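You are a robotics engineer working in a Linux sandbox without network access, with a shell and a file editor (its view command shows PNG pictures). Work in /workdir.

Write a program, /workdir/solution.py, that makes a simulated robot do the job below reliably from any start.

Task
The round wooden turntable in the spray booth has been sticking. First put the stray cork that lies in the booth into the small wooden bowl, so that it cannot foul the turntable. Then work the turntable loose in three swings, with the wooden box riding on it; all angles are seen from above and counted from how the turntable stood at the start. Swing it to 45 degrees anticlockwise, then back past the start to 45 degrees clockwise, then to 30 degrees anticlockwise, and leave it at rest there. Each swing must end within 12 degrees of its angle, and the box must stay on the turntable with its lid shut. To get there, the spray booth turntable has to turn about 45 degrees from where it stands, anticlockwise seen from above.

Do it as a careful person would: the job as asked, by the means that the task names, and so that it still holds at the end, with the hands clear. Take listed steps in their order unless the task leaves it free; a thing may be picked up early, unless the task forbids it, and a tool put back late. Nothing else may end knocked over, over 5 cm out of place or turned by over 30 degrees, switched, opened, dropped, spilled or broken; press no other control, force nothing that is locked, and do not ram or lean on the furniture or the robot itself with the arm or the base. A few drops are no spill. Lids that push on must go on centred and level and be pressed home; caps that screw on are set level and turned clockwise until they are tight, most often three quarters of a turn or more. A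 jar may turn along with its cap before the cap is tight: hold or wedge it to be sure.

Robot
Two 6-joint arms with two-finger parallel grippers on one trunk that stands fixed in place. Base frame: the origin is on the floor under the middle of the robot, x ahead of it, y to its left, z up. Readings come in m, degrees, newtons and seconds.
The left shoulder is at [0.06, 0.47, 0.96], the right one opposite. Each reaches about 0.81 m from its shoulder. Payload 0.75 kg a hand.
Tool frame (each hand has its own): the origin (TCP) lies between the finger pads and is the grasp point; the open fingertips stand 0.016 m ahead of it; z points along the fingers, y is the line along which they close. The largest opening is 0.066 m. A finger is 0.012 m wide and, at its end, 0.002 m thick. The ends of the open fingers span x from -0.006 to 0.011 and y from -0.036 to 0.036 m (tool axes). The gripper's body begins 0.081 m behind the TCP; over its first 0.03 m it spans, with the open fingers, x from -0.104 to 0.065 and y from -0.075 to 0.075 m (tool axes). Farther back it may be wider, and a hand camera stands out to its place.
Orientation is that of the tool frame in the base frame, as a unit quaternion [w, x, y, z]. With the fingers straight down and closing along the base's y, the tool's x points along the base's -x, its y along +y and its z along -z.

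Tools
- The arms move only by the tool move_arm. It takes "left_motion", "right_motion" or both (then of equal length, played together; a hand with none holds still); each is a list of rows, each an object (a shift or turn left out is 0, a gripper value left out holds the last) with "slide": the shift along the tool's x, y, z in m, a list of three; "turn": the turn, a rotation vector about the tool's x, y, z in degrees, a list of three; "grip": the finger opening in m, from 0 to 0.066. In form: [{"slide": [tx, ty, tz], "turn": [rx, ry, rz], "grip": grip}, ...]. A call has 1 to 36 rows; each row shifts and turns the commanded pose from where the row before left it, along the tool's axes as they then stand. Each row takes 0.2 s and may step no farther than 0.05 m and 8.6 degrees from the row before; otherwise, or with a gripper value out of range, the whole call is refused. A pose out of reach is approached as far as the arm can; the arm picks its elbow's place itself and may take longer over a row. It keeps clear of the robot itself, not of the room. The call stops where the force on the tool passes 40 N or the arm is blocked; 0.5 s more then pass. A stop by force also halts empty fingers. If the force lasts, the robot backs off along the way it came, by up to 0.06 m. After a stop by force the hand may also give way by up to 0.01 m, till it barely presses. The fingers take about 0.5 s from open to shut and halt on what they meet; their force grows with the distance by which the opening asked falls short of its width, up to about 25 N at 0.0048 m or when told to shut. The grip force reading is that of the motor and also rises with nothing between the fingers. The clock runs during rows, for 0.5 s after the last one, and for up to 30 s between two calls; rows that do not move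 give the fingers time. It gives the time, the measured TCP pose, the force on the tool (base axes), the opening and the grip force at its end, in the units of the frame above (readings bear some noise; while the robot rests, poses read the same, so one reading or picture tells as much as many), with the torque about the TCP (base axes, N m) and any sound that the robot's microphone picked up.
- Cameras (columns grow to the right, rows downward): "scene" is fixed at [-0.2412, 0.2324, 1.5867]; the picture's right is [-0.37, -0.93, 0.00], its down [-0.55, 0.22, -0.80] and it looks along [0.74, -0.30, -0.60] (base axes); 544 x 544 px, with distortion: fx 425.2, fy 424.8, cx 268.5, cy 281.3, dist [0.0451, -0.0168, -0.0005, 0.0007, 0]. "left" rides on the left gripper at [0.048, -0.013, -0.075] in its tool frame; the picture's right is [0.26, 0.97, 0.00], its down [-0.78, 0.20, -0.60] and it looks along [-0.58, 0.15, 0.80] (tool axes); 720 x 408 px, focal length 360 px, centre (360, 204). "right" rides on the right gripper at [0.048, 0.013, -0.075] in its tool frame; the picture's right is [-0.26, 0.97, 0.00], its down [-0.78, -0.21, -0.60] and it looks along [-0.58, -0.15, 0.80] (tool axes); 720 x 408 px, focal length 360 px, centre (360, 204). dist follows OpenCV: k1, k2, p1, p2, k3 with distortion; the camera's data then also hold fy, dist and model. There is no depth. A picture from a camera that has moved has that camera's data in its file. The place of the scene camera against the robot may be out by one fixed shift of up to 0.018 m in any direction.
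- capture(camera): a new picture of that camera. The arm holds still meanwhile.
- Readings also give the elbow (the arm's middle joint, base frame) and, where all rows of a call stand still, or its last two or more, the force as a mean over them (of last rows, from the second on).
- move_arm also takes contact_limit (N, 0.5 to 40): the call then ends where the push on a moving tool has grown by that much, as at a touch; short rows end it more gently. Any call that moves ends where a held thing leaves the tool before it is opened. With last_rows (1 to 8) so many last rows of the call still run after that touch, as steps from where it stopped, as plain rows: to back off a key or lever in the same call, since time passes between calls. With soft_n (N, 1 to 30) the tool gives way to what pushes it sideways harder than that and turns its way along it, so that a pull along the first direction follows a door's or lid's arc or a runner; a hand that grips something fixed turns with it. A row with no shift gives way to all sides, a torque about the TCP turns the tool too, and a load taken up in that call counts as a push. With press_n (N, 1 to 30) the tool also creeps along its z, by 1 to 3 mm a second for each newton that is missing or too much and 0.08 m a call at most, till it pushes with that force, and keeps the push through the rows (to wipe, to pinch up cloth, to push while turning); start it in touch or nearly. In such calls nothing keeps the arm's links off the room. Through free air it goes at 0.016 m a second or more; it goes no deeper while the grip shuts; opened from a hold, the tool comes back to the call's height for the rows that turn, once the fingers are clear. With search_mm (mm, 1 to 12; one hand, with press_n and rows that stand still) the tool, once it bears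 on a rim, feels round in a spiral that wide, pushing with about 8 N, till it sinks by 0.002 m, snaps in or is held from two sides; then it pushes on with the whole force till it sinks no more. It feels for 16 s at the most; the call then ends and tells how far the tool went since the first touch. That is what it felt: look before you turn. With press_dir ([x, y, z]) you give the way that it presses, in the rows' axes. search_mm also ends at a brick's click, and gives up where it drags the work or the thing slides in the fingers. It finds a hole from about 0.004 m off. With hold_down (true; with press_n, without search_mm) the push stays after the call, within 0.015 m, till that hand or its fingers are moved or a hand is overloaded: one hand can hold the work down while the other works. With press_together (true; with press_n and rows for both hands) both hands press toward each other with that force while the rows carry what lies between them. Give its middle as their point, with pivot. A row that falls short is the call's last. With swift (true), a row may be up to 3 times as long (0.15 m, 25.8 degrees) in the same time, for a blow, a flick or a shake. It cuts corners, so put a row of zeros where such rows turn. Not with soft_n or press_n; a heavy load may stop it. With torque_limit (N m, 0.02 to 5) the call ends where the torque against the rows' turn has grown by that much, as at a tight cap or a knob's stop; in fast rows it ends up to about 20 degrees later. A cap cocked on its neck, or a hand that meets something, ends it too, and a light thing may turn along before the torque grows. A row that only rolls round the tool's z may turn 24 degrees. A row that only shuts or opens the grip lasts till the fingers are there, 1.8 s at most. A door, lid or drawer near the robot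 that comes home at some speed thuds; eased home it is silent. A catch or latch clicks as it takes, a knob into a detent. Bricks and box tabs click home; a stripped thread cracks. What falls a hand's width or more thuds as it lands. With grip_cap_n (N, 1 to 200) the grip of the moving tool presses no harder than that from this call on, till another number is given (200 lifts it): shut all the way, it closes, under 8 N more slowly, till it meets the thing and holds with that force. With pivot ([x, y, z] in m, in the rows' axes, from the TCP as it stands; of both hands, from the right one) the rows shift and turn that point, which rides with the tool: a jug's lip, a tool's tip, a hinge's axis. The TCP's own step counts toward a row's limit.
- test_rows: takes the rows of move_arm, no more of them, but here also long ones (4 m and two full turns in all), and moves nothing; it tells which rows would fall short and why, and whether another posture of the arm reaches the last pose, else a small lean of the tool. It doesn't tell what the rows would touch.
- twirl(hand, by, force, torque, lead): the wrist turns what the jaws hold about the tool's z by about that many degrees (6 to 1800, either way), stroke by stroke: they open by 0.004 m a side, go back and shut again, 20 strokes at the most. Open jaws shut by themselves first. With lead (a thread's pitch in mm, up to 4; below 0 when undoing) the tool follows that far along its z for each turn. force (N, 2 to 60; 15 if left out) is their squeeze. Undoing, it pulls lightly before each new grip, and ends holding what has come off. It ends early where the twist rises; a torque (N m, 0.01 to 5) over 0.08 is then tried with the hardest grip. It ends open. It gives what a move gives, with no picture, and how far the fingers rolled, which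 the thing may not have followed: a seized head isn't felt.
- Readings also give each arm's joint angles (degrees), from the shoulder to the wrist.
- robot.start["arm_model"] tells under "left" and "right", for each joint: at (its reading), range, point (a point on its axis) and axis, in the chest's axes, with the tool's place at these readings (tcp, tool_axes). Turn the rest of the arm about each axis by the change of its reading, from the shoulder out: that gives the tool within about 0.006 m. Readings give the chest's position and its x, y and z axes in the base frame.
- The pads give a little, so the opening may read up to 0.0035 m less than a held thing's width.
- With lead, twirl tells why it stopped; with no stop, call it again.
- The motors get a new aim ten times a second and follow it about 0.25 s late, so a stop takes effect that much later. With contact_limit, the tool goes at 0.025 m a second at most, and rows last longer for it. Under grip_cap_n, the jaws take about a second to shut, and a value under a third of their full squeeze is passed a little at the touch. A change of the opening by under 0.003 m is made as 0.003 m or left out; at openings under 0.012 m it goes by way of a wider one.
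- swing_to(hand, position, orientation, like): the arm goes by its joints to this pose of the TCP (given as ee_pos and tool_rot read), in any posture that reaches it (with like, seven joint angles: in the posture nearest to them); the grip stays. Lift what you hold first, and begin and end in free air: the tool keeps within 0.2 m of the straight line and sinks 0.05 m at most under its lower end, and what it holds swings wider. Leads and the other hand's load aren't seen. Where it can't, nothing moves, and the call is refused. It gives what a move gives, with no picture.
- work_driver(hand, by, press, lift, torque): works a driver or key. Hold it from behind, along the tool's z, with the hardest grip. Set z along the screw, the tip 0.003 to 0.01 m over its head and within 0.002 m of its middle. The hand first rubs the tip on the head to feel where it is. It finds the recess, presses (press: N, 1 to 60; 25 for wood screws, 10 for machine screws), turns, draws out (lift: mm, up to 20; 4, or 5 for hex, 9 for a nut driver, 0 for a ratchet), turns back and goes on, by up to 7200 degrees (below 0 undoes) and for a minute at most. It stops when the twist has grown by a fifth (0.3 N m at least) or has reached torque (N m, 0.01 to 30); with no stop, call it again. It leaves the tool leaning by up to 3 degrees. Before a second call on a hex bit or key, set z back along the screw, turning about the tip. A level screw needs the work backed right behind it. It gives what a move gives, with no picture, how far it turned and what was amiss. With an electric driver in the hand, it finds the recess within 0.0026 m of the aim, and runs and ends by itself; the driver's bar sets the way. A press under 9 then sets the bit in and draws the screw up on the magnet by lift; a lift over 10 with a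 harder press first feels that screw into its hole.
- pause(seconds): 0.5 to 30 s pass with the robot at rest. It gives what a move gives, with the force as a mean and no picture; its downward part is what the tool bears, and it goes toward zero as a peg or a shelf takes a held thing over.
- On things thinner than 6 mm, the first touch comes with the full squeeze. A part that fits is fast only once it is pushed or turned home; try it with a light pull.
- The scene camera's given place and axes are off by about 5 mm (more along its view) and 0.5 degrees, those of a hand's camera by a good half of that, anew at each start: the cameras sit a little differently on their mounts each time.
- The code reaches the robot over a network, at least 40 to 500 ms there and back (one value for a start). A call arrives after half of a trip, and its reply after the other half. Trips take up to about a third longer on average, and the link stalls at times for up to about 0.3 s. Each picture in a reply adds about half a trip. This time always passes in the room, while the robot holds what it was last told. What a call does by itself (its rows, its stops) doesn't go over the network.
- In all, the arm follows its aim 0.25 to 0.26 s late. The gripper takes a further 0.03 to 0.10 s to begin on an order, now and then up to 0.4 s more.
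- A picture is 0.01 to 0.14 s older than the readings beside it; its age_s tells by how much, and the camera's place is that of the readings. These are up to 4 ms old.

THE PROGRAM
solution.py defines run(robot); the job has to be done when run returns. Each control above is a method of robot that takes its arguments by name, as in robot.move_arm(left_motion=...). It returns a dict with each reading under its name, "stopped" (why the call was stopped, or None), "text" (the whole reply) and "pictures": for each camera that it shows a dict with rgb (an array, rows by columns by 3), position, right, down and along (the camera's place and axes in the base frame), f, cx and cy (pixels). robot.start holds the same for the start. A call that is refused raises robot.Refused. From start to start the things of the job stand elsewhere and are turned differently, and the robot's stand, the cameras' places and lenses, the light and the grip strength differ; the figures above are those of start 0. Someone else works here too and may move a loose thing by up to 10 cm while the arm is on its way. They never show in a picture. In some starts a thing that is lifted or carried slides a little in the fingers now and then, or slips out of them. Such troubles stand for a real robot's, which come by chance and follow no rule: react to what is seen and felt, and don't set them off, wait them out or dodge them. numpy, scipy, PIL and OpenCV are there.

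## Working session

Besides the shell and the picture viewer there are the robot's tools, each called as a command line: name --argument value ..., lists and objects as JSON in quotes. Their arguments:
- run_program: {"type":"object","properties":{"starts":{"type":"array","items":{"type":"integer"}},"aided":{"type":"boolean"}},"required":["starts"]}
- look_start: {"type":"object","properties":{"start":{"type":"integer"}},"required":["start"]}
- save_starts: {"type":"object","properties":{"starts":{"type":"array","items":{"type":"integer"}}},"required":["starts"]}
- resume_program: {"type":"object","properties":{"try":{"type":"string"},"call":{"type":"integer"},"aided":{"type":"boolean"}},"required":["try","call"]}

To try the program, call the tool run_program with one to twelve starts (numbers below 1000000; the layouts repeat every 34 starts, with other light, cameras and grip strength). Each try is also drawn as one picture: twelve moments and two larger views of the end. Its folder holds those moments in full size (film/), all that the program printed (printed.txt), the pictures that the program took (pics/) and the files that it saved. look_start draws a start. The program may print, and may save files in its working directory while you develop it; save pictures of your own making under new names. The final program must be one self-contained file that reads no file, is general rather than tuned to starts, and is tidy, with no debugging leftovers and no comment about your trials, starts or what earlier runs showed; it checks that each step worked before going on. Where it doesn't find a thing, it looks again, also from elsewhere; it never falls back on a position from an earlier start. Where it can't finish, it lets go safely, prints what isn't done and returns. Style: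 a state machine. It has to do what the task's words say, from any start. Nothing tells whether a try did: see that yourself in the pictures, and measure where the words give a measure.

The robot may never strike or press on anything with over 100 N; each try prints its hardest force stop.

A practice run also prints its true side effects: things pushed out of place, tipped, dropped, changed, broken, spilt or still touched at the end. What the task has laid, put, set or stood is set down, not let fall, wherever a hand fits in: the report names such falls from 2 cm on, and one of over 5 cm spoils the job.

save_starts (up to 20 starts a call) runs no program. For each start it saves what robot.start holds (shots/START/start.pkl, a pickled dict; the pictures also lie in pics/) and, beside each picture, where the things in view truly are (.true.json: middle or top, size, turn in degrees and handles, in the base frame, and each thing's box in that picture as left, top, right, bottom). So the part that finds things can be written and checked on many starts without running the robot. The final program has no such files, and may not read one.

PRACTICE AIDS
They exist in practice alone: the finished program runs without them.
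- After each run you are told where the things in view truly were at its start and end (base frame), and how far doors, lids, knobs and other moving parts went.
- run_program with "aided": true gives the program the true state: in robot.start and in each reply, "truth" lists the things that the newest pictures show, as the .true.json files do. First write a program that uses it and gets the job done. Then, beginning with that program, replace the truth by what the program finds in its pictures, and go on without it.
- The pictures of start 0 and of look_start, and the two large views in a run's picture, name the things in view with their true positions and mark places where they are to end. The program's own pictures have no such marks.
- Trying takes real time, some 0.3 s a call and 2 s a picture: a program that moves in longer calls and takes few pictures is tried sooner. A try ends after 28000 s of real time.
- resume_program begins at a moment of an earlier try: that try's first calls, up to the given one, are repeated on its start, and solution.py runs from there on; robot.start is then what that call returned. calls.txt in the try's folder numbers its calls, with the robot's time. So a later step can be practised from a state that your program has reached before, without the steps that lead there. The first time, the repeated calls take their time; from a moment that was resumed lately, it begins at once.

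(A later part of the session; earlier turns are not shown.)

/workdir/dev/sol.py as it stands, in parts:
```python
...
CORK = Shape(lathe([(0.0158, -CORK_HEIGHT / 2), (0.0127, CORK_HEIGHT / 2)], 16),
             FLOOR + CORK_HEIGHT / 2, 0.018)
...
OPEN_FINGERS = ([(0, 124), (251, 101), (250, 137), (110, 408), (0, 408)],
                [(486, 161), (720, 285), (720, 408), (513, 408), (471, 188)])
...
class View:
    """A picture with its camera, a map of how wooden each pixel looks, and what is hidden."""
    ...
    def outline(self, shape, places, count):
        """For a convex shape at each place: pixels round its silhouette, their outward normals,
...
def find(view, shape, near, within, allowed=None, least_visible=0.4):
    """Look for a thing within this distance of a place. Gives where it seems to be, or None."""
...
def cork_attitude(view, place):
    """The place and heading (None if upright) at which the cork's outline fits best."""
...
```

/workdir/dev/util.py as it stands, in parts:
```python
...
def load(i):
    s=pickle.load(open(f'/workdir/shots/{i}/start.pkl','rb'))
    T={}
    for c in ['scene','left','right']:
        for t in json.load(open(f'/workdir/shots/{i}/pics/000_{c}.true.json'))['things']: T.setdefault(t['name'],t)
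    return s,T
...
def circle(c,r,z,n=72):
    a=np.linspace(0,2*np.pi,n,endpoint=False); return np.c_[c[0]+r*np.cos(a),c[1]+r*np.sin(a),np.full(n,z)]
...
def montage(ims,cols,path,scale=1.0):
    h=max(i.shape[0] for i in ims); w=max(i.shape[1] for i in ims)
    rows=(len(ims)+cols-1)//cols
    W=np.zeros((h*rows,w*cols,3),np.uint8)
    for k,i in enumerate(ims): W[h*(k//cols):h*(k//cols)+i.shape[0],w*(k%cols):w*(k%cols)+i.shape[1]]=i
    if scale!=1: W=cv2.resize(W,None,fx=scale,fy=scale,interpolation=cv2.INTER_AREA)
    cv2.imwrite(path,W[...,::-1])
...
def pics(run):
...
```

run_program --starts '[11,1,3,4,6,7,8,9]' --aided true

```text
start 11: the program ran to its end; ended at 115 s after 70 calls; force stops 0; side effects: none; picture: runs/009_start11/film.png
truly, at the start (base frame, m): bottle cork middle [0.623, -0.019, 0.887], turned -30.0 degrees; nut bowl middle [0.461, -0.068, 0.891], turned -137.0 degrees; spray booth turntable middle [0.64, 0.25, 0.906], turned to 0.0 degrees (shut 0.0, open 360.0); settled paint tin middle [0.42, -0.45, 0.927], turned -90.0 degrees; resin inlay tile middle [0.43, -0.85, 0.888], turned -82.0 degrees; tin shaker door middle [0.629, -0.454, 1.101], turned to 0.0 degrees (shut 0.0, open 110.0); curing box door middle [0.629, -0.855, 1.066], turned to 0.0 degrees (shut 0.0, open 110.0); curing box start button middle [0.634, -0.828, 0.906], slid to -0.0 (shut 0.0, open 0.004); tin shaker stop button middle [0.634, -0.472, 0.912], slid to -0.0 (shut 0.0, open 0.004); keepsake box lid middle [0.638, 0.25, 0.996], turned to -0.0 degrees (shut 0.0, open 100.0); spray booth fan switch middle [0.331, -0.18, 1.156], turned to -0.0 degrees (shut 0.0, open 50.0); curing box stop button middle [0.634, -0.872, 0.906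], slid to -0.0 (shut 0.0, open 0.004); keepsake box middle [0.64, 0.25, 0.954], turned -90.0 degrees
truly, at the end (base frame, m): bottle cork middle [0.458, -0.061, 0.894], turned -40.0 degrees; nut bowl middle [0.461, -0.068, 0.891], turned -137.0 degrees; spray booth turntable middle [0.64, 0.25, 0.906], turned to 33.6 degrees (shut 0.0, open 360.0); settled paint tin middle [0.42, -0.45, 0.927], turned -90.0 degrees; resin inlay tile middle [0.43, -0.85, 0.888], turned -82.0 degrees; tin shaker door middle [0.629, -0.454, 1.101], turned to 0.0 degrees (shut 0.0, open 110.0); curing box door middle [0.629, -0.855, 1.066], turned to 0.0 degrees (shut 0.0, open 110.0); keepsake box lid middle [0.638, 0.249, 0.996], turned to -0.0 degrees (shut 0.0, open 100.0); curing box start button middle [0.634, -0.828, 0.906], slid to -0.0 (shut 0.0, open 0.004); tin shaker stop button middle [0.634, -0.472, 0.912], slid to -0.0 (shut 0.0, open 0.004); keepsake box middle [0.64, 0.25, 0.954], turned -56.0 degrees; curing box stop button middle [0.634, -0.872, 0.906], slid to -0.0 (shut 0.0, open 0.004)
truly, parts that move: spray booth turntable turns from 0 (shut) to 360 (open) degrees: 0 at the start, -48.6 to 50.2 on the way, 33.6 at the end; tin shaker door turns from 0 (shut) to 110 (open) degrees: 0 at the start, 0 to 0 on the way, 0 at the end; curing box door turns from 0 (shut) to 110 (open) degrees: 0 at the start, 0 to 0 on the way, 0 at the end; curing box start button slides from 0 (shut) to 4 (open) mm: -0 at the start, -0 to -0 on the way, -0 at the end; tin shaker stop button slides from 0 (shut) to 4 (open) mm: -0 at the start, -0 to -0 on the way, -0 at the end; keepsake box lid turns from 0 (shut) to 100 (open) degrees: -0 at the start, -0 to -0 on the way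, -0 at the end; spray booth fan switch turns from 0 (shut) to 50 (open) degrees: -0 at the start, -0 to -0 on the way, -0 at the end; curing box stop button slides from 0 (shut) to 4 (open) mm: -0 at the start, -0 to -0 on the way, -0 at the end
The swing to 45 degrees ended at 46.
The swing to -45 degrees ended at -48.
The swing to 30 degrees ended at 32.
Done: the cork is in the bowl and the turntable has made its three swings.

start 1: the program ran to its end; ended at 124 s after 83 calls; force stops 0; side effects: none; picture: runs/009_start1/film.png
truly, at the start (base frame, m): bottle cork middle [0.492, 0.167, 0.887], turned 138.0 degrees; nut bowl middle [0.607, -0.007, 0.891], turned 122.0 degrees; spray booth turntable middle [0.69, 0.25, 0.906], turned to 0.0 degrees (shut 0.0, open 360.0); spray booth fan switch middle [0.381, -0.18, 1.156], turned to -0.0 degrees (shut 0.0, open 50.0); keepsake box lid middle [0.688, 0.25, 0.996], turned to -0.0 degrees (shut 0.0, open 100.0); keepsake box middle [0.69, 0.25, 0.954], turned -90.0 degrees
truly, at the end (base frame, m): bottle cork middle [0.576, 0.219, 0.015], turned -58.0 degrees; nut bowl middle [0.607, -0.007, 0.891], turned 122.0 degrees; spray booth turntable middle [0.69, 0.25, 0.906], turned to 0.0 degrees (shut 0.0, open 360.0); spray booth fan switch middle [0.381, -0.18, 1.156], turned to -0.0 degrees (shut 0.0, open 50.0); keepsake box lid middle [0.688, 0.25, 0.996], turned to -0.0 degrees (shut 0.0, open 100.0); keepsake box middle [0.69, 0.25, 0.954], turned -90.0 degrees; settled paint tin middle [0.47, -0.45, 0.927], turned -90.0 degrees
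truly, parts that move: spray booth turntable turns from 0 (shut) to 360 (open) degrees: 0 at the start, 0 to 0 on the way, 0 at the end; spray booth fan switch turns from 0 (shut) to 50 (open) degrees: -0 at the start, -0 to -0 on the way, -0 at the end; keepsake box lid turns from 0 (shut) to 100 (open) degrees: -0 at the start, -0 to -0 on the way, -0 at the end; lacquer spray can button slides from 0 (shut) to 3 (open) mm: -0 at the start, -0 to -0 on the way, -0 at the end
Not done: the cork was not found; the cork is not in the bowl; the swing to 45 degrees was not made; the swing to -45 degrees was not made; the swing

start 3: the program ran to its end; ended at 107 s after 71 calls; force stops 0; side effects: none; picture: runs/009_start3/film.png
truly, at the start (base frame, m): bottle cork middle [0.557, 0.156, 0.887], turned 141.0 degrees; nut bowl middle [0.628, 0.015, 0.891], turned -130.0 degrees; spray booth turntable middle [0.74, 0.25, 0.906], turned to 0.0 degrees (shut 0.0, open 360.0); spray booth fan switch middle [0.431, -0.18, 1.156], turned to -0.0 degrees (shut 0.0, open 50.0); keepsake box lid middle [0.738, 0.25, 0.996], turned to -0.0 degrees (shut 0.0, open 100.0); keepsake box middle [0.74, 0.25, 0.954], turned -90.0 degrees
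truly, at the end (base frame, m): bottle cork middle [0.639, 0.012, 0.894], turned 103.0 degrees; nut bowl middle [0.628, 0.015, 0.891], turned -130.0 degrees; spray booth turntable middle [0.74, 0.25, 0.906], turned to 29.0 degrees (shut 0.0, open 360.0); spray booth fan switch middle [0.431, -0.18, 1.156], turned to -0.0 degrees (shut 0.0, open 50.0); keepsake box lid middle [0.738, 0.249, 0.996], turned to -0.0 degrees (shut 0.0, open 100.0); keepsake box middle [0.74, 0.25, 0.954], turned -61.0 degrees; settled paint tin middle [0.52, -0.45, 0.927], turned -90.0 degrees
truly, parts that move: spray booth turntable turns from 0 (shut) to 360 (open) degrees: 0 at the start, -47.2 to 45.5 on the way, 29 at the end; spray booth fan switch turns from 0 (shut) to 50 (open) degrees: -0 at the start, -0 to -0 on the way, -0 at the end; keepsake box lid turns from 0 (shut) to 100 (open) degrees: -0 at the start, -0 to -0 on the way, -0 at the end; lacquer spray can button slides from 0 (shut) to 3 (open) mm: -0 at the start, -0 to -0 on the way, -0 at the end
The swing to 45 degrees ended at 46.
The swing to -45 degrees ended at -45.
The swing to 30 degrees ended at 31.
Done: the cork is in the bowl and the turntable has made its three swings.

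start 4: the program ran to its end; ended at 106 s after 70 calls; force stops 0; side effects: none; picture: runs/009_start4/film.png
truly, at the start (base frame, m): bottle cork middle [0.39, 0.247, 0.887], turned 69.0 degrees; nut bowl middle [0.586, 0.028, 0.891], turned 48.0 degrees; spray booth turntable middle [0.64, 0.25, 0.906], turned to 0.0 degrees (shut 0.0, open 360.0); spray booth fan switch middle [0.331, -0.18, 1.156], turned to -0.0 degrees (shut 0.0, open 50.0); keepsake box lid middle [0.638, 0.25, 0.996], turned to -0.0 degrees (shut 0.0, open 100.0); keepsake box middle [0.64, 0.25, 0.954], turned -90.0 degrees
truly, at the end (base frame, m): bottle cork middle [0.6, 0.025, 0.896], turned 66.0 degrees; nut bowl middle [0.586, 0.028, 0.891], turned 48.0 degrees; spray booth turntable middle [0.64, 0.25, 0.906], turned to 32.2 degrees (shut 0.0, open 360.0); spray booth fan switch middle [0.331, -0.18, 1.156], turned to -0.0 degrees (shut 0.0, open 50.0); keepsake box lid middle [0.638, 0.249, 0.996], turned to -0.0 degrees (shut 0.0, open 100.0); settled paint tin middle [0.42, -0.45, 0.927], turned -90.0 degrees; keepsake box middle [0.64, 0.25, 0.954], turned -58.0 degrees
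truly, parts that move: spray booth turntable turns from 0 (shut) to 360 (open) degrees: 0 at the start, -44.3 to 48.2 on the way, 32.2 at the end; spray booth fan switch turns from 0 (shut) to 50 (open) degrees: -0 at the start, -0 to -0 on the way, -0 at the end; keepsake box lid turns from 0 (shut) to 100 (open) degrees: -0 at the start, -0 to -0 on the way, -0 at the end; lacquer spray can button slides from 0 (shut) to 3 (open) mm: -0 at the start, -0 to -0 on the way, -0 at the end
The swing to 45 degrees ended at 46.
The swing to -45 degrees ended at -45.
The swing to 30 degrees ended at 31.
Done: the cork is in the bowl and the turntable has made its three swings.

start 6: the program ran to its end; ended at 136 s after 81 calls; force stops 1, the hardest at 40 N; side effects: none; picture: runs/009_start6/film.png
truly, at the start (base frame, m): bottle cork middle [0.53, 0.06, 0.887], turned 91.0 degrees; nut bowl middle [0.585, -0.048, 0.891], turned -20.0 degrees; spray booth turntable middle [0.64, 0.25, 0.906], turned to 0.0 degrees (shut 0.0, open 360.0); spray booth fan switch middle [0.331, -0.18, 1.156], turned to -0.0 degrees (shut 0.0, open 50.0); keepsake box lid middle [0.638, 0.25, 0.996], turned to -0.0 degrees (shut 0.0, open 100.0); keepsake box middle [0.64, 0.25, 0.954], turned -90.0 degrees
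truly, at the end (base frame, m): bottle cork middle [0.591, -0.056, 0.894], turned 69.0 degrees; nut bowl middle [0.585, -0.048, 0.891], turned -20.0 degrees; spray booth turntable middle [0.64, 0.25, 0.906], turned to 35.9 degrees (shut 0.0, open 360.0); spray booth fan switch middle [0.331, -0.18, 1.156], turned to -0.0 degrees (shut 0.0, open 50.0); keepsake box lid middle [0.638, 0.249, 0.996], turned to -0.0 degrees (shut 0.0, open 100.0); settled paint tin middle [0.42, -0.45, 0.927], turned -90.0 degrees; keepsake box middle [0.64, 0.25, 0.954], turned -54.0 degrees
truly, parts that move: spray booth turntable turns from 0 (shut) to 360 (open) degrees: 0 at the start, -39.7 to 51.6 on the way, 35.9 at the end; spray booth fan switch turns from 0 (shut) to 50 (open) degrees: -0 at the start, -0 to -0 on the way, -0 at the end; keepsake box lid turns from 0 (shut) to 100 (open) degrees: -0 at the start, -0 to -0 on the way, -0 at the end; lacquer spray can button slides from 0 (shut) to 3 (open) mm: -0 at the start, -0 to -0 on the way, -0 at the end; tin shaker door turns from 0 (shut) to 110 (open) degrees: 0 at the start, 0 to 0 on the way, 0 at the end
'check_cork' was stopped: stopped in row 3 (left hand): the force on the tool passed its limit at 40 N (the readings are from after the stop); the com
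The swing to 45 degrees ended at 45.
The swing to -45 degrees ended at -43.
The swing to 30 degrees ended at 31.
Done: the cork is in the bowl and the turntable has made its three swings.

start 7: the program ran to its end; ended at 118 s after 72 calls; force stops 0; side effects: none; picture: runs/009_start7/film.png
truly, at the start (base frame, m): bottle cork middle [0.394, 0.094, 0.887], turned -70.0 degrees; nut bowl middle [0.542, -0.024, 0.891], turned -109.0 degrees; spray booth turntable middle [0.59, 0.3, 0.906], turned to 0.0 degrees (shut 0.0, open 360.0); keepsake box lid middle [0.588, 0.3, 0.996], turned to -0.0 degrees (shut 0.0, open 100.0); settled paint tin middle [0.37, -0.4, 0.927], turned -90.0 degrees; keepsake box middle [0.59, 0.3, 0.954], turned -90.0 degrees; tin shaker door middle [0.579, -0.404, 1.101], turned to 0.0 degrees (shut 0.0, open 110.0); spray booth fan switch middle [0.281, -0.13, 1.156], turned to -0.0 degrees (shut 0.0, open 50.0); tin shaker stop button middle [0.584, -0.422, 0.912], slid to -0.0 (shut 0.0, open 0.004); tin shaker start button middle [0.584, -0.378, 0.912], slid to -0.0 (shut 0.0, open 0.004); resin inlay tile middle [0.38, -0.8, 0.888], turned -82.0 degrees; curing box door middle [0.579, -0.805, 1.066], turned to 0.0 degrees (shut 0.0, open 110.0)
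truly, at the end (base frame, m): bottle cork middle [0.549, -0.038, 0.894], turned -71.0 degrees; nut bowl middle [0.542, -0.024, 0.891], turned -109.0 degrees; spray booth turntable middle [0.59, 0.3, 0.906], turned to 31.7 degrees (shut 0.0, open 360.0); settled paint tin middle [0.37, -0.4, 0.927], turned -90.0 degrees; tin shaker door middle [0.579, -0.404, 1.101], turned to 0.0 degrees (shut 0.0, open 110.0); spray booth fan switch middle [0.281, -0.13, 1.156], turned to -0.0 degrees (shut 0.0, open 50.0); keepsake box lid middle [0.588, 0.299, 0.996], turned to -0.0 degrees (shut 0.0, open 100.0); tin shaker stop button middle [0.584, -0.422, 0.912], slid to -0.0 (shut 0.0, open 0.004); keepsake box middle [0.59, 0.3, 0.954], turned -58.0 degrees; tin shaker start button middle [0.584, -0.378, 0.912], slid to -0.0 (shut 0.0, open 0.004); resin inlay tile middle [0.38, -0.8, 0.888], turned -82.0 degrees; curing box door middle [0.579, -0.805, 1.066], turned to 0.0 degrees (shut 0.0, open 110.0)
truly, parts that move: spray booth turntable turns from 0 (shut) to 360 (open) degrees: 0 at the start, -50.4 to 48 on the way, 31.7 at the end; keepsake box lid turns from 0 (shut) to 100 (open) degrees: -0 at the start, -0 to -0 on the way, -0 at the end; tin shaker door turns from 0 (shut) to 110 (open) degrees: 0 at the start, 0 to 0 on the way, 0 at the end; spray booth fan switch turns from 0 (shut) to 50 (open) degrees: -0 at the start, -0 to -0 on the way, -0 at the end; tin shaker stop button slides from 0 (shut) to 4 (open) mm: -0 at the start, -0 to -0 on the way, -0 at the end; tin shaker start button slides from 0 (shut) to 4 (open) mm: -0 at the start, -0 to -0 on the way, -0 at the end; curing box door turns from 0 (shut) to 110 (open) degrees: 0 at the start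, 0 to 0 on the way, 0 at the end; lacquer spray can button slides from 0 (shut) to 3 (open) mm: -0 at the start, -0 to -0 on the way, -0 at the end
The swing to 45 degrees ended at 46.
The swing to -45 degrees ended at -48.
The swing to 30 degrees ended at 31.
Done: the cork is in the bowl and the turntable has made its three swings.

start 8: the program ran to its end; ended at 119 s after 75 calls; force stops 0; side effects: none; picture: runs/009_start8/film.png
truly, at the start (base frame, m): bottle cork middle [0.411, 0.32, 0.887], turned -120.0 degrees; nut bowl middle [0.575, 0.013, 0.891], turned -159.0 degrees; spray booth turntable middle [0.64, 0.25, 0.906], turned to 0.0 degrees (shut 0.0, open 360.0); settled paint tin middle [0.42, -0.45, 0.927], turned -90.0 degrees; spray booth fan switch middle [0.331, -0.18, 1.156], turned to -0.0 degrees (shut 0.0, open 50.0); tin shaker door middle [0.629, -0.454, 1.101], turned to 0.0 degrees (shut 0.0, open 110.0); keepsake box lid middle [0.638, 0.25, 0.996], turned to -0.0 degrees (shut 0.0, open 100.0); keepsake box middle [0.64, 0.25, 0.954], turned -90.0 degrees; tin shaker stop button middle [0.634, -0.472, 0.912], slid to -0.0 (shut 0.0, open 0.004); tin shaker start button middle [0.634, -0.428, 0.912], slid to -0.0 (shut 0.0, open 0.004)
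truly, at the end (base frame, m): bottle cork middle [0.575, 0.003, 0.894], turned -139.0 degrees; nut bowl middle [0.574, 0.013, 0.891], turned -159.0 degrees; spray booth turntable middle [0.64, 0.25, 0.906], turned to 31.7 degrees (shut 0.0, open 360.0); settled paint tin middle [0.42, -0.45, 0.927], turned -90.0 degrees; spray booth fan switch middle [0.331, -0.18, 1.156], turned to -0.0 degrees (shut 0.0, open 50.0); tin shaker door middle [0.629, -0.454, 1.101], turned to 0.0 degrees (shut 0.0, open 110.0); keepsake box lid middle [0.638, 0.249, 0.996], turned to -0.0 degrees (shut 0.0, open 100.0); keepsake box middle [0.64, 0.25, 0.954], turned -58.0 degrees; tin shaker stop button middle [0.634, -0.472, 0.912], slid to -0.0 (shut 0.0, open 0.004); tin shaker start button middle [0.634, -0.428, 0.912], slid to -0.0 (shut 0.0, open 0.004)
truly, parts that move: spray booth turntable turns from 0 (shut) to 360 (open) degrees: 0 at the start, -52.2 to 47.2 on the way, 31.7 at the end; spray booth fan switch turns from 0 (shut) to 50 (open) degrees: -0 at the start, -0 to -0 on the way, -0 at the end; tin shaker door turns from 0 (shut) to 110 (open) degrees: 0 at the start, 0 to 0 on the way, 0 at the end; keepsake box lid turns from 0 (shut) to 100 (open) degrees: -0 at the start, -0 to -0 on the way, -0 at the end; tin shaker stop button slides from 0 (shut) to 4 (open) mm: -0 at the start, -0 to -0 on the way, -0 at the end; tin shaker start button slides from 0 (shut) to 4 (open) mm: -0 at the start, -0 to -0 on the way, -0 at the end; lacquer spray can button slides from 0 (shut) to 3 (open) mm: -0 at the start, -0 to -0 on the way, -0 at the end
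The swing to 45 degrees ended at 46.
The swing to -45 degrees ended at -49.
The swing to 30 degrees ended at 32.
Done: the cork is in the bowl and the turntable has made its three swings.

start 9: the program ran to its end; ended at 80 s after 52 calls; force stops 10, the hardest at 49 N; side effects: booth turntable is still touched; picture: runs/009_start9/film.png
truly, at the start (base frame, m): bottle cork middle [0.501, 0.12, 0.887], turned 172.0 degrees; nut bowl middle [0.598, -0.016, 0.891], turned 81.0 degrees; spray booth turntable middle [0.64, 0.25, 0.906], turned to 0.0 degrees (shut 0.0, open 360.0); spray booth fan switch middle [0.331, -0.18, 1.156], turned to -0.0 degrees (shut 0.0, open 50.0); keepsake box lid middle [0.638, 0.25, 0.996], turned to -0.0 degrees (shut 0.0, open 100.0); keepsake box middle [0.64, 0.25, 0.954], turned -90.0 degrees; settled paint tin middle [0.42, -0.45, 0.927], turned -90.0 degrees
truly, at the end (base frame, m): bottle cork middle [0.501, 0.12, 0.887], turned 172.0 degrees; nut bowl middle [0.598, -0.016, 0.891], turned 81.0 degrees; spray booth turntable middle [0.64, 0.25, 0.906], turned to 18.3 degrees (shut 0.0, open 360.0); keepsake box middle [0.64, 0.25, 0.954], turned -72.0 degrees; keepsake box lid middle [0.638, 0.249, 0.996], turned to -0.0 degrees (shut 0.0, open 100.0); spray booth fan switch middle [0.331, -0.18, 1.156], turned to -0.0 degrees (shut 0.0, open 50.0); settled paint tin middle [0.42, -0.45, 0.927], turned -90.0 degrees; lacquer spray can middle [0.818, -0.07, 0.961], turned 90.0 degrees; lacquer spray can button middle [0.818, -0.07, 1.06], slid to -0.0 (shut 0.0, open 0.003)
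truly, parts that move: spray booth turntable turns from 0 (shut) to 360 (open) degrees: 0 at the start, 0 to 18.3 on the way, 18.3 at the end; spray booth fan switch turns from 0 (shut) to 50 (open) degrees: -0 at the start, -0 to -0 on the way, -0 at the end; keepsake box lid turns from 0 (shut) to 100 (open) degrees: -0 at the start, -0 to -0 on the way, -0 at the end; lacquer spray can button slides from 0 (shut) to 3 (open) mm: -0 at the start, -0 to -0 on the way, -0 at the end
'take_cork' was stopped: stopped in row 4 (left hand): the force on the tool passed its limit at 41 N (the readings are from after the stop); the comm
'refind_cork' was stopped: stopped in row 4 (left hand): the force on the tool passed its limit at 44 N (the readings are from after the stop); the co
'refind_cork' was stopped: stopped in row 4 (left hand): the force on the tool passed its limit at 45 N (the readings are from after the stop); the co
'refind_cork' was stopped: stopped in row 3 (left hand): the force on the tool passed its limit at 46 N (the readings are from after the stop); the co
'refind_cork' was stopped: stopped in row 4 (left hand): the force on the tool passed its limit at 49 N (the readings are from after the stop); the co
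'refind_cork' was stopped: stopped in row 4 (left hand): the force on the tool passed its limit at 44 N (the readings are from after the stop); the co
'take_cork' was stopped: stopped in row 3 (left hand): the force on the tool passed its limit at 41 N (the readings are from after the stop); the comm
'take_cork' was stopped: stopped in row 5 (left hand): the force on the tool passed its limit at 43 N (the readings are from after the stop); the comm
'refind_cork' was stopped: stopped in row 3 (left hand): the force on the tool passed its limit at 47 N (the readings are from after the stop); the co
Not done: 'refind_cork' kept failing; the hand could not be brought clear (stopped in row 4 (left hand): the force on the tool passed its limit at 46
```

```bash
cd /workdir/runs; sed -n 24,56p 009_start1/trace.txt | cut -c1-150; echo; sed -n 24,62p 009_start9/trace.txt | cut -c1-150
```

```text
15 cap find_bowl/see_bowl/look_at/look | cork [0.492, 0.167, 0.887] 0 bowl [0.607, -0.007, 0.891] tt 0.0
# see_bowl (False, array([ 0.6013, -0.0115,  0.909 ]))
16 move find_cork/survey/travel [0.2804, 0.2835, 1.1746] F [9.4, -9.0, 10.4] 0.0659  t 28.3
#   err [-1.9 -0.1  4.6] of 349 lean 1 spare 0.103
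17 cap find_cork/survey/look | cork [0.492, 0.167, 0.887] 0 bowl [0.607, -0.007, 0.891] tt 0.0
18 move find_cork/see_cork/look_at/travel [0.4484, 0.203, 0.9833] F [-14.6, 9.0, -4.2] 0.0659  t 31.6
#   err [-3.1  0.7 -6.7] of 264 lean 14 spare 0.130
19 cap find_cork/see_cork/look_at/look | cork [0.492, 0.167, 0.887] 0 bowl [0.607, -0.007, 0.891] tt 0.0
# note_cork (True, array([0.5057, 0.1527, 0.8794]), None)
# plan_grasp (array([ 6, 15, 15]), 0.019, 0.005)
20 move take_cork/settle [0.4737, 0.1586, 0.9662] F [-18.9, 14.6, -6.5] 0.0659  t 34.5
#   err [ 0.9  0.6 -0.8] of 54 lean 6 spare 0.068
21 cap take_cork/look | cork [0.492, 0.167, 0.887] 0 bowl [0.607, -0.007, 0.891] tt 0.0
# note_cork (True, array([0.507 , 0.1599, 0.8776]), None)
22 move take_cork/settle [0.4988, 0.1617, 0.9349] F [-19.6, 12.9, -2.8] 0.0659  t 36.4
#   err [ 1.5 -0.3  0.7] of 40 lean 6 spare 0.061
23 cap take_cork/look | cork [0.492, 0.167, 0.887] 0 bowl [0.607, -0.007, 0.891] tt 0.0
# note_cork (True, array([0.5025, 0.1609, 0.8753]), None)
24 move take_cork/settle [0.5023, 0.1636, 0.8935] F [4.2, -3.1, 7.1] 0.0659  t 38.7
#   err [ 0.6  2.4 -1.5] of 40 lean 6 spare 0.072
25 move take_cork/grip [0.502, 0.1642, 0.8922] F [2.4, -0.8, 5.9] 0.0  t 40.1
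26 move take_cork/open_hand/grip [0.5018, 0.1643, 0.8918] F [0.2, -0.5, 3.5] 0.0659  t 41.4
27 move refind_cork/see_cork/look_at/travel/rise [0.5032, 0.1627, 1.0614] F [-24.4, 18.0, -14.0] 0.0659  t 43.8
#   err [ 1.4 -1.6  1.4] of 168 lean 10 spare 0.019
28 move refind_cork/see_cork/look_at/travel [0.4271, 0.2137, 1.0552] F [14.8, -10.4, 6.0] 0.0659  t 45.7
#   err [-1.6  1.2  0.2] of 90 lean 15 spare 0.117
29 move refind_cork/see_cork/look_at/travel [0.4281, 0.2121, 0.9927] F [2.3, -1.3, 7.1] 0.0659  t 47.3
#   err [-0.6 -0.4  2.7] of 65 lean 15 spare 0.147
30 cap refind_cork/see_cork/look_at/look | cork [0.576, 0.219, 0.015] 0 bowl [0.607, -0.007, 0.891] tt 0.0
# note_cork (False, array([0.5025, 0.1609, 0.8753]), None)
31 move find_cork/survey/travel [0.282, 0.2841, 1.1691] F [-0.5, 1.1, -10.8] 0.0659  t 50.5
#   err [-0.3  0.5 -0.9] of 240 lean 1 spare 0.106
32 cap find_cork/survey/look | cork [0.576, 0.219, 0.015] 0 bowl [0.607, -0.007, 0.891] tt 0.0

15 move find_cork/survey/travel [0.2807, 0.2877, 1.1742] F [6.5, -6.8, 4.9] 0.066  t 26.9
#   err [-1.5  4.2  4.2] of 357 lean 1 spare 0.104
16 cap find_cork/survey/look | cork [0.501, 0.12, 0.887] 0 bowl [0.598, -0.016, 0.891] tt 0.0
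17 move find_cork/see_cork/look_at/travel [0.408, 0.1891, 0.9848] F [0.6, -0.9, 5.2] 0.066  t 30.4
#   err [ 0.5  0.2 -5.2] of 244 lean 14 spare 0.151
18 cap find_cork/see_cork/look_at/look | cork [0.501, 0.12, 0.887] 0 bowl [0.598, -0.016, 0.891] tt 0.0
# note_cork (True, array([0.4943, 0.1301, 0.8817]), None)
# plan_grasp (array([6, 0, 0]), -0.009, 0.006)
19 move take_cork/settle [0.4675, 0.1483, 0.9681] F [-14.5, 12.3, -3.8] 0.066  t 33.1
#   err [-0.4 -2.5  1.2] of 73 lean 6 spare 0.067
20 cap take_cork/look | cork [0.501, 0.12, 0.887] 0 bowl [0.598, -0.016, 0.891] tt 0.0
# note_cork (True, array([0.4941, 0.1285, 0.8857]), None)
21 move take_cork/settle [0.4881, 0.1347, 0.9366] F [-15.5, 12.4, -1.9] 0.066  t 35.1
#   err [1.8 0.  0.7] of 40 lean 6 spare 0.056
22 cap take_cork/look | cork [0.501, 0.12, 0.887] 0 bowl [0.598, -0.016, 0.891] tt 0.0
# note_cork (True, array([0.4961, 0.1284, 0.8867]), None)
23 move take_cork/settle [0.4966, 0.1256, 0.931] F [-11.3, 4.8, 21.7] 0.0655  t 37.6
#   err [ 1.2 -3.3 33.3] of 40 lean 9 spare 0.055
24 move take_cork/settle [0.4985, 0.1235, 0.9309] F [-0.4, -2.9, 34.0] 0.0655 stopped in row 4 (left hand): the force on the tool passed its limit at 
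#   err [ 3.1 -5.4 33.2] of 34 lean 10 spare 0.055
'take_cork' was stopped: stopped in row 4 (left hand): the force on the tool passed its limit at 41 N (the readings are from after the stop); the comm
25 move refind_cork/see_cork/look_at/travel/rise [0.4971, 0.1248, 0.9314] F [15.9, -13.0, 11.6] 0.066 stopped in row 4 (left hand): the force on the t
#   err [  -1.4    1.3 -128.6] of 129 lean 8 spare 0.049
'refind_cork' was stopped: stopped in row 4 (left hand): the force on the tool passed its limit at 44 N (the readings are from after the stop); the co
26 move refind_cork/see_cork/look_at/travel/rise [0.4972, 0.1242, 0.9321] F [-2.3, 2.2, -4.6] 0.066 stopped in row 4 (left hand): the force on the too
#   err [   0.1   -0.6 -127.9] of 129 lean 7 spare 0.046
'refind_cork' was stopped: stopped in row 4 (left hand): the force on the tool passed its limit at 45 N (the readings are from after the stop); the co
27 move refind_cork/see_cork/look_at/travel/rise [0.4985, 0.1232, 0.9324] F [16.6, -13.8, 8.9] 0.0658 stopped in row 3 (left hand): the force on the t
#   err [   1.3   -1.  -127.6] of 128 lean 6 spare 0.041
'refind_cork' was stopped: stopped in row 3 (left hand): the force on the tool passed its limit at 46 N (the readings are from after the stop); the co
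28 move refind_cork/see_cork/look_at/travel/rise [0.5004, 0.1218, 0.9333] F [17.0, -13.2, 8.2] 0.0658 stopped in row 4 (left hand): the force on the t
#   err [   1.9   -1.4 -126.7] of 128 lean 6 spare 0.037
'refind_cork' was stopped: stopped in row 4 (left hand): the force on the tool passed its limit at 49 N (the readings are from after the stop); the co
29 move refind_cork/see_cork/look_at/travel/rise [0.4996, 0.122, 0.935] F [9.3, -7.8, 4.1] 0.0658 stopped in row 4 (left hand): the force on the tool 
#   err [  -0.8    0.2 -125. ] of 127 lean 5 spare 0.034
'refind_cork' was stopped: stopped in row 4 (left hand): the force on the tool passed its limit at 44 N (the readings are from after the stop); the co
30 move refind_cork/see_cork/look_at/travel/rise [0.5015, 0.1229, 1.0553] F [-0.3, -0.7, -6.7] 0.066  t 48.8
#   err [ 1.9  0.9 -4.7] of 125 lean 16 spare 0.023
31 move refind_cork/see_cork/look_at/travel [0.4243, 0.1829, 1.0587] F [12.6, -9.2, 5.4] 0.066  t 50.5
```

View /workdir/runs/009_start9/film.png

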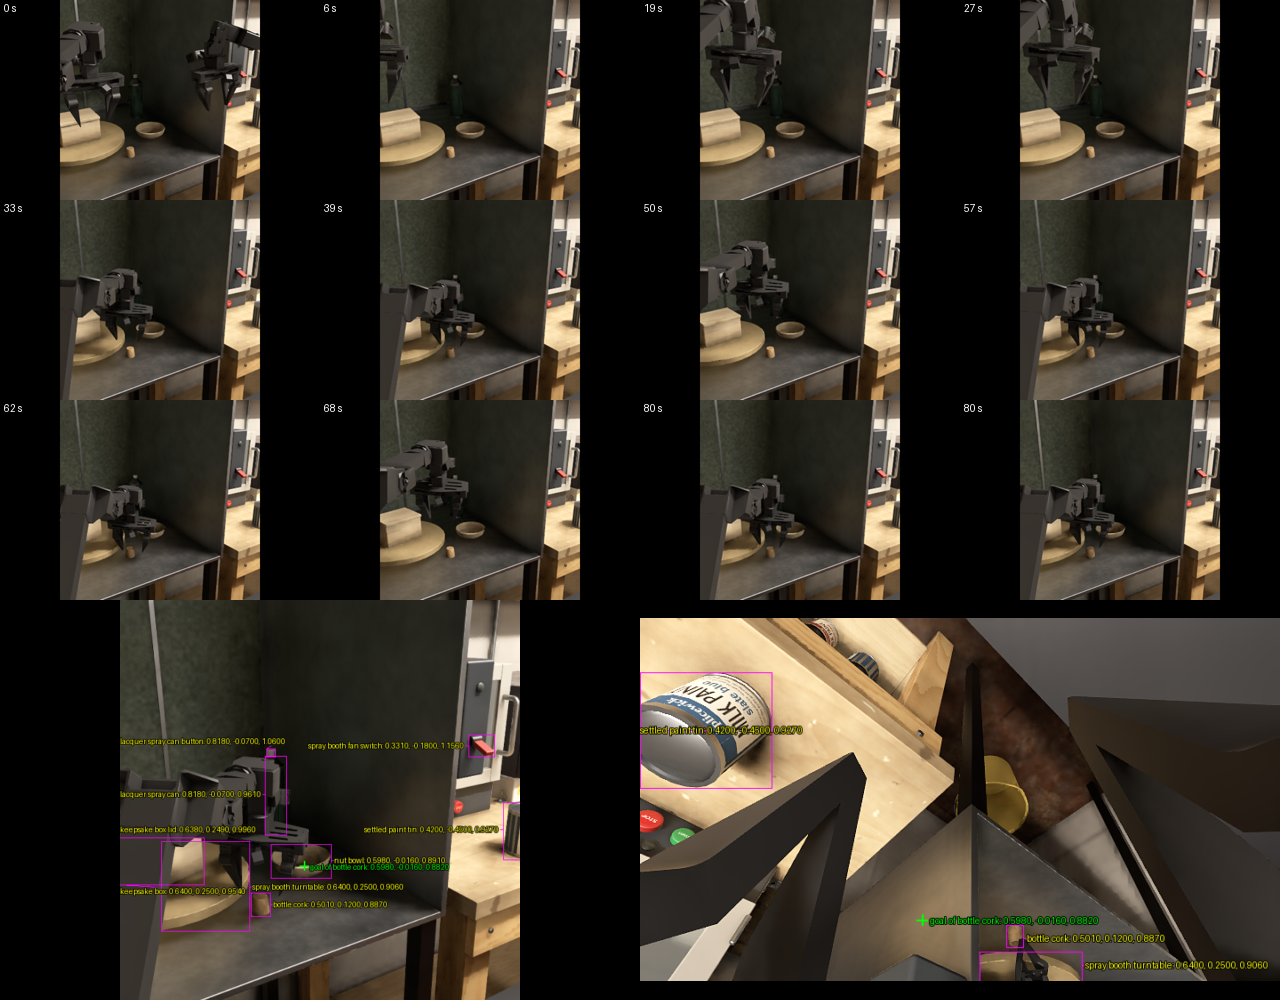

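```bash
cd /workdir/dev; cat > v3.py <<'E'
import sys; from util import *; from sol import *
ims=[]
for run in sys.argv[1:]:
  P=[x for x in pics(run) if 'take_cork/look' in x[0] or 'find_cork/see_cork' in x[0]][:3]
  for t,c,p,T,last in P:
    v=View(p,OPEN_FINGERS); ck=np.array(T['bottle cork']['centre'])
    s=find(v,CORK,ck,0.05,least_visible=0.5); pl,h=cork_attitude(v,s.place)
    print(run,ck,(pl-ck).round(4),h,last['left_ee_pos'],(s.place-ck).round(4))
    im=(255*(p['rgb']/255.)**0.7).astype(np.uint8)
    px,_,_=v.outline(CORK,pl[None],48)
    for q in px[0]: cv2.circle(im,tuple((q*16).astype(int).tolist()),14,(0,255,0),-1,cv2.LINE_AA,4)
    ims.append(im)
montage(ims,3,'/workdir/pics/a.png',0.9)
E
python3 v3.py 009_start1 009_start9; ls ../runs/009_start1/film; python3 - <<'E'
import pickle
L=pickle.load(open('/workdir/runs/009_start1/log.pkl','rb'))
for i in (24,25,26,27): print(L[i][1]['text'][-330:].replace('\n',' '), [k for k in L[i][1]] if i==24 else '')
E
```

```text
009_start1 [0.492 0.167 0.887] [ 0.0134 -0.014  -0.0072] None [0.4484, 0.203, 0.9833] [ 0.0116 -0.0125 -0.0049]
009_start1 [0.492 0.167 0.887] [ 0.015  -0.0071 -0.0093] None [0.4737, 0.1586, 0.9662] [ 0.0137 -0.0071 -0.0074]
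009_start1 [0.492 0.167 0.887] [ 0.0105 -0.0061 -0.0117] None [0.4988, 0.1617, 0.9349] [ 0.0096 -0.0061 -0.01  ]
009_start9 [0.501 0.12  0.887] [-0.0063  0.0098 -0.0057] None [0.408, 0.1891, 0.9848] [-0.0074  0.0107 -0.0046]
009_start9 [0.501 0.12  0.887] [-0.0069  0.0085 -0.0013] None [0.4675, 0.1483, 0.9681] [-0.007   0.0085 -0.0011]
009_start9 [0.501 0.12  0.887] [-0.0049  0.0084 -0.0003] None [0.4881, 0.1347, 0.9366] [-0.0049  0.0084 -0.0003]
00_0s.png
01_12s.png
02_24s.png
03_37s.png
04_51s.png
05_62s.png
06_74s.png
07_87s.png
08_96s.png
09_109s.png
10_123s.png
11_124s.png
, -0.01, -0.01] right_finger_gap: 0.0659 right_grip_force: 0.1 right_joint angles: [56.4, -29.3, 0.0, 98.6, 0.0, 109.0, -0.4] right_elbow: [0.007, -0.5489, 1.2509] left joints allow a turn about the tool's z of: [200.0, -140.0] chest position: [0.0001, -0.0, 0.9599] chest axes: [[1.0, 0.0, 0.0], [0.0, 1.0, 0.0], [0.0, 0.0, 1.0]] ['stopped', 'text', 'clock', 'left_ee_pos', 'left_tool_rot', 'left_contact_force', 'left_torque', 'left_finger_gap', 'left_grip_force', 'left_joint angles', 'left_elbow', 'right_ee_pos', 'right_tool_rot', 'right_contact_force', 'right_torque', 'right_finger_gap', 'right_grip_force', 'right_joint angles', 'right_elbow', "left joints allow a turn about the tool's z of", 'chest position', 'chest axes', 'truth', 'pictures', 'args']
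01] right_finger_gap: 0.0659 right_grip_force: 0.0 right_joint angles: [56.4, -29.3, 0.0, 98.6, 0.0, 109.0, -0.4] right_elbow: [0.007, -0.5489, 1.2509] left joints allow a turn about the tool's z of: [200.0, -140.0] chest position: [0.0001, -0.0, 0.9599] chest axes: [[1.0, 0.0, 0.0], [0.0, 1.0, 0.0], [0.0, 0.0, 1.0]] heard: thud 
, -0.01, -0.04] right_finger_gap: 0.0659 right_grip_force: 0.1 right_joint angles: [56.4, -29.3, 0.0, 98.6, 0.0, 109.0, -0.5] right_elbow: [0.007, -0.5489, 1.2509] left joints allow a turn about the tool's z of: [200.0, -140.0] chest position: [0.0001, -0.0, 0.9599] chest axes: [[1.0, 0.0, 0.0], [0.0, 1.0, 0.0], [0.0, 0.0, 1.0]] 
1, 0.01, -0.05] right_finger_gap: 0.0659 right_grip_force: 0.0 right_joint angles: [56.4, -29.4, 0.0, 98.6, 0.0, 109.0, -0.5] right_elbow: [0.007, -0.5489, 1.2509] left joints allow a turn about the tool's z of: [200.0, -140.0] chest position: [0.0001, -0.0, 0.9599] chest axes: [[1.0, 0.0, 0.0], [0.0, 1.0, 0.0], [0.0, 0.0, 1.0]] 
```

View /workdir/pics/a.png

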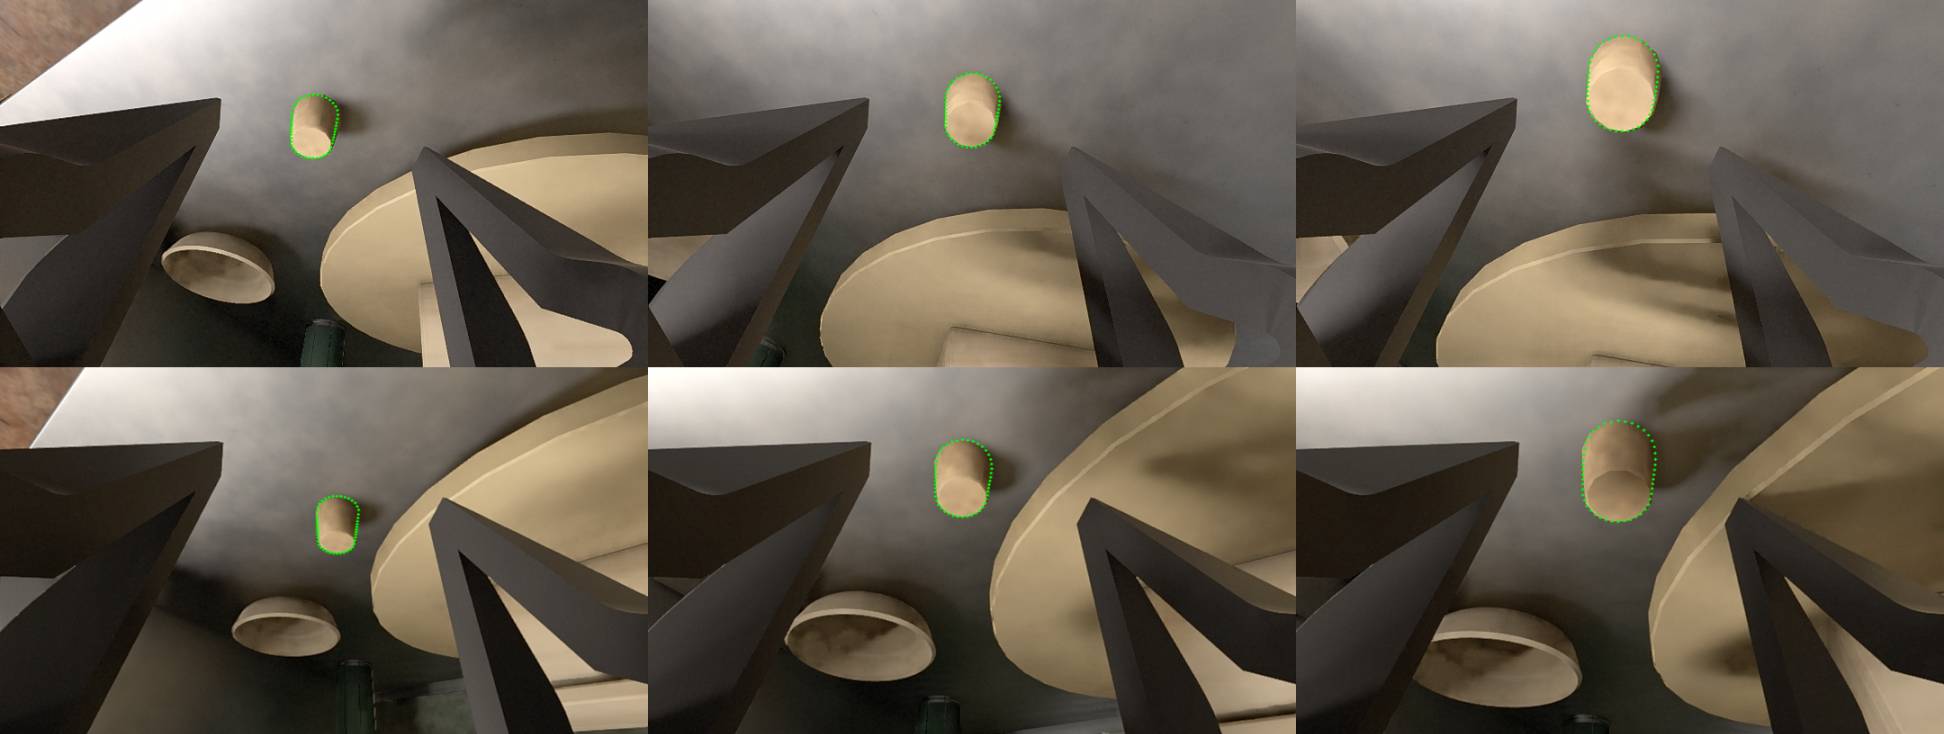

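```bash
cd /workdir/dev; python3 - <<'E'
from util import *
for i in range(24):
    s,T=load(i)
    print(i,T.get('bottle cork',{}).get('size'),T.get('nut bowl',{}).get('size'),T.get('keepsake box',{}).get('size'),round(s['pictures']['left']['f'],1),end=' | ' if i%2==0 else '\n')
E
cat > v4.py <<'E'
import sys,glob; from util import *; from sol import *
np.set_printoptions(precision=1,suppress=True,linewidth=200)
for run in sorted(glob.glob('/workdir/runs/*/log.pkl')):
  run=run.split('/')[-2]
  if run<sys.argv[1]: continue
  out=[]
  for t,c,p,T,last in pics(run):
    if 'take_cork/look' not in t and 'look_holding' not in t and 'carry_cork/see_bowl_h' not in t: continue
    if 'bottle cork' not in T: continue
    ck=np.array(T['bottle cork']['centre']); w,x,y,z=last['left_tool_rot']; R=Rotation.from_quat([x,y,z,w]).as_matrix()
    if 'take' in t:
        v=View(p,OPEN_FINGERS); s=find(v,CORK,ck,0.05,least_visible=0.5)
        if not s: continue
        pl,h=cork_attitude(v,s.place); out.append(f"{1000*(R.T@(pl-ck))} {np.linalg.norm(pl-v.origin)/np.linalg.norm(ck-v.origin):.2f}")
    else: out.append(f"held true {1000*R.T@(ck-last['left_ee_pos'])} gap {last['left_finger_gap']}")
  print(run,*out[-3:],sep=' | ')
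E
python3 v4.py 007
```

```text
0 [0.032, 0.032, 0.03] [0.116, 0.113, 0.037] [0.13, 0.1, 0.073] 360.3 | 1 [0.032, 0.032, 0.03] [0.116, 0.113, 0.037] [0.13, 0.1, 0.073] 360.3
2 [0.032, 0.032, 0.03] [0.116, 0.113, 0.037] None 360.3 | 3 [0.032, 0.032, 0.03] [0.116, 0.113, 0.037] [0.13, 0.1, 0.073] 360.3
4 [0.032, 0.032, 0.03] [0.116, 0.113, 0.037] [0.13, 0.1, 0.073] 360.3 | 5 [0.032, 0.032, 0.03] [0.116, 0.113, 0.037] [0.13, 0.1, 0.073] 360.3
6 [0.032, 0.032, 0.03] [0.116, 0.113, 0.037] [0.13, 0.1, 0.073] 360.3 | 7 [0.032, 0.032, 0.03] [0.116, 0.113, 0.037] [0.13, 0.1, 0.073] 360.3
8 [0.032, 0.032, 0.03] [0.116, 0.113, 0.037] [0.13, 0.1, 0.073] 360.3 | 9 [0.032, 0.032, 0.03] [0.116, 0.113, 0.037] [0.13, 0.1, 0.073] 360.3
10 [0.032, 0.032, 0.03] [0.116, 0.113, 0.037] [0.13, 0.1, 0.073] 360.3 | 11 [0.032, 0.032, 0.03] [0.116, 0.113, 0.037] [0.13, 0.1, 0.073] 360.3
12 [0.032, 0.032, 0.03] [0.116, 0.113, 0.037] [0.13, 0.1, 0.073] 360.3 | 13 [0.032, 0.032, 0.03] [0.116, 0.113, 0.037] [0.13, 0.1, 0.073] 360.3
14 [0.032, 0.032, 0.03] [0.116, 0.113, 0.037] None 360.3 | 15 [0.032, 0.032, 0.03] [0.116, 0.113, 0.037] None 360.3
16 [0.032, 0.032, 0.03] [0.116, 0.113, 0.037] [0.13, 0.1, 0.073] 360.3 | 17 [0.032, 0.032, 0.03] [0.116, 0.113, 0.037] [0.13, 0.1, 0.073] 360.3
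18 [0.032, 0.032, 0.03] [0.116, 0.113, 0.037] [0.13, 0.1, 0.073] 360.3 | 19 [0.032, 0.032, 0.03] [0.116, 0.113, 0.037] [0.13, 0.1, 0.073] 360.3
20 [0.032, 0.032, 0.03] [0.116, 0.113, 0.037] [0.13, 0.1, 0.073] 360.3 | 21 [0.032, 0.032, 0.03] [0.116, 0.113, 0.037] [0.13, 0.1, 0.073] 360.3
22 [0.032, 0.032, 0.03] [0.116, 0.113, 0.037] [0.13, 0.1, 0.073] 360.3 | 23 [0.032, 0.032, 0.03] [0.116, 0.113, 0.037] [0.13, 0.1, 0.073] 360.3
007_start0 | [-4.4  3.6  5.4] 1.04 | [-3.2  1.6  3.5] 1.04 | held true [4.4 3.2 2.5] gap 0.0296
007_start2 | [-5.3 -4.3  0.8] 1.01 | [-3.8 -5.   0.7] 1.01 | held true [3.7 1.3 9.5] gap 0.029
008_start11 | [ 6.4 -5.   3.8] 1.01 | [ 7.9 -6.5  1.7] 0.99 | [ 6.6 -5.1  4.3] 1.01
008_start14 | [-1.3 -1.1  2.4] 1.02 | [-0.3 -2.   0.6] 1.00 | held true [ 3.3 -0.9  7.1] gap 0.029
008_start19 | [-0.1  6.6  1.2] 1.01 | [-0.3  4.4  0.1] 1.00 | held true [ 4.2 -6.5  7.6] gap 0.0291
008_start5 | [-3.2 -5.7  2.6] 1.02 | [-1.7 -7.5  2.4] 1.01 | held true [2.7 7.  6.5] gap 0.0295
009_start1 | [-14.5  -5.4  11. ] 1.09 | [-9.8 -4.8 12.8] 1.11
009_start11 | [10.6 -2.6  0.3] 0.98 | [ 8.2 -2.   2.4] 0.99 | held true [-4.5 -1.9  9.9] gap 0.028
009_start3 | [-3.3 -1.9  4.2] 1.03 | [-2.2 -1.1  4. ] 1.03 | held true [0.  3.2 5.6] gap 0.0288
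009_start4 | [-1.7  1.1  8.8] 1.05 | [-2.1  0.1  6.8] 1.05 | held true [-3.3 -2.9  1.4] gap 0.0292
009_start6 | [-5.8  0.8  3.9] 1.04 | [-4.4 -0.4  2.3] 1.03 | held true [9.5 5.9 6.8] gap 0.029
009_start7 | [0.3 0.4 2.1] 1.01 | held true [-2.5 -0.2  5.4] gap 0.0293 | held true [-2.1 -1.4  4.7] gap 0.0293
009_start8 | [-2.3  1.   5.6] 1.04 | [-1.5 -1.6  4.4] 1.03 | held true [-0.9  1.2  3.8] gap 0.0298
009_start9 | [ 9.1  3.4 -0.8] 0.97 | [10.5  2.5  0.1] 0.98 | [ 9.3  3.5 -0.9] 0.97
```

```bash
cd /workdir/dev; python3 - <<'E'
from util import *
L=pickle.load(open('/workdir/runs/009_start1/log.pkl','rb'))
ims=[]
for i in (22,24,25):
    r=L[i][1]; print(i,list(r['pictures']),[ (t['centre'],t['tilt']) for t in r.get('truth',[]) if t['name']=='bottle cork'])
    for c,p in r['pictures'].items():
        if c=='left': ims.append(p['rgb'])
for run,i in (('009_start4',None),('009_start6',None),('009_start3',None)):
    L=pickle.load(open(f'/workdir/runs/{run}/log.pkl','rb'))
    k=[j for j,(t,r) in enumerate(L) if t.endswith('take_cork/grip')][0]
    ims+= [L[j][1]['pictures']['left']['rgb'] for j in (k-2,k-1,k) if 'left' in L[j][1]['pictures']]
if ims: montage(ims,3,'/workdir/pics/a.png',0.8)
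E
```

```text
22 [] [([0.492, 0.167, 0.887], 0)]
24 [] [([0.492, 0.167, 0.887], 0)]
25 [] [([0.338, 0.195, 0.033], 64)]
```

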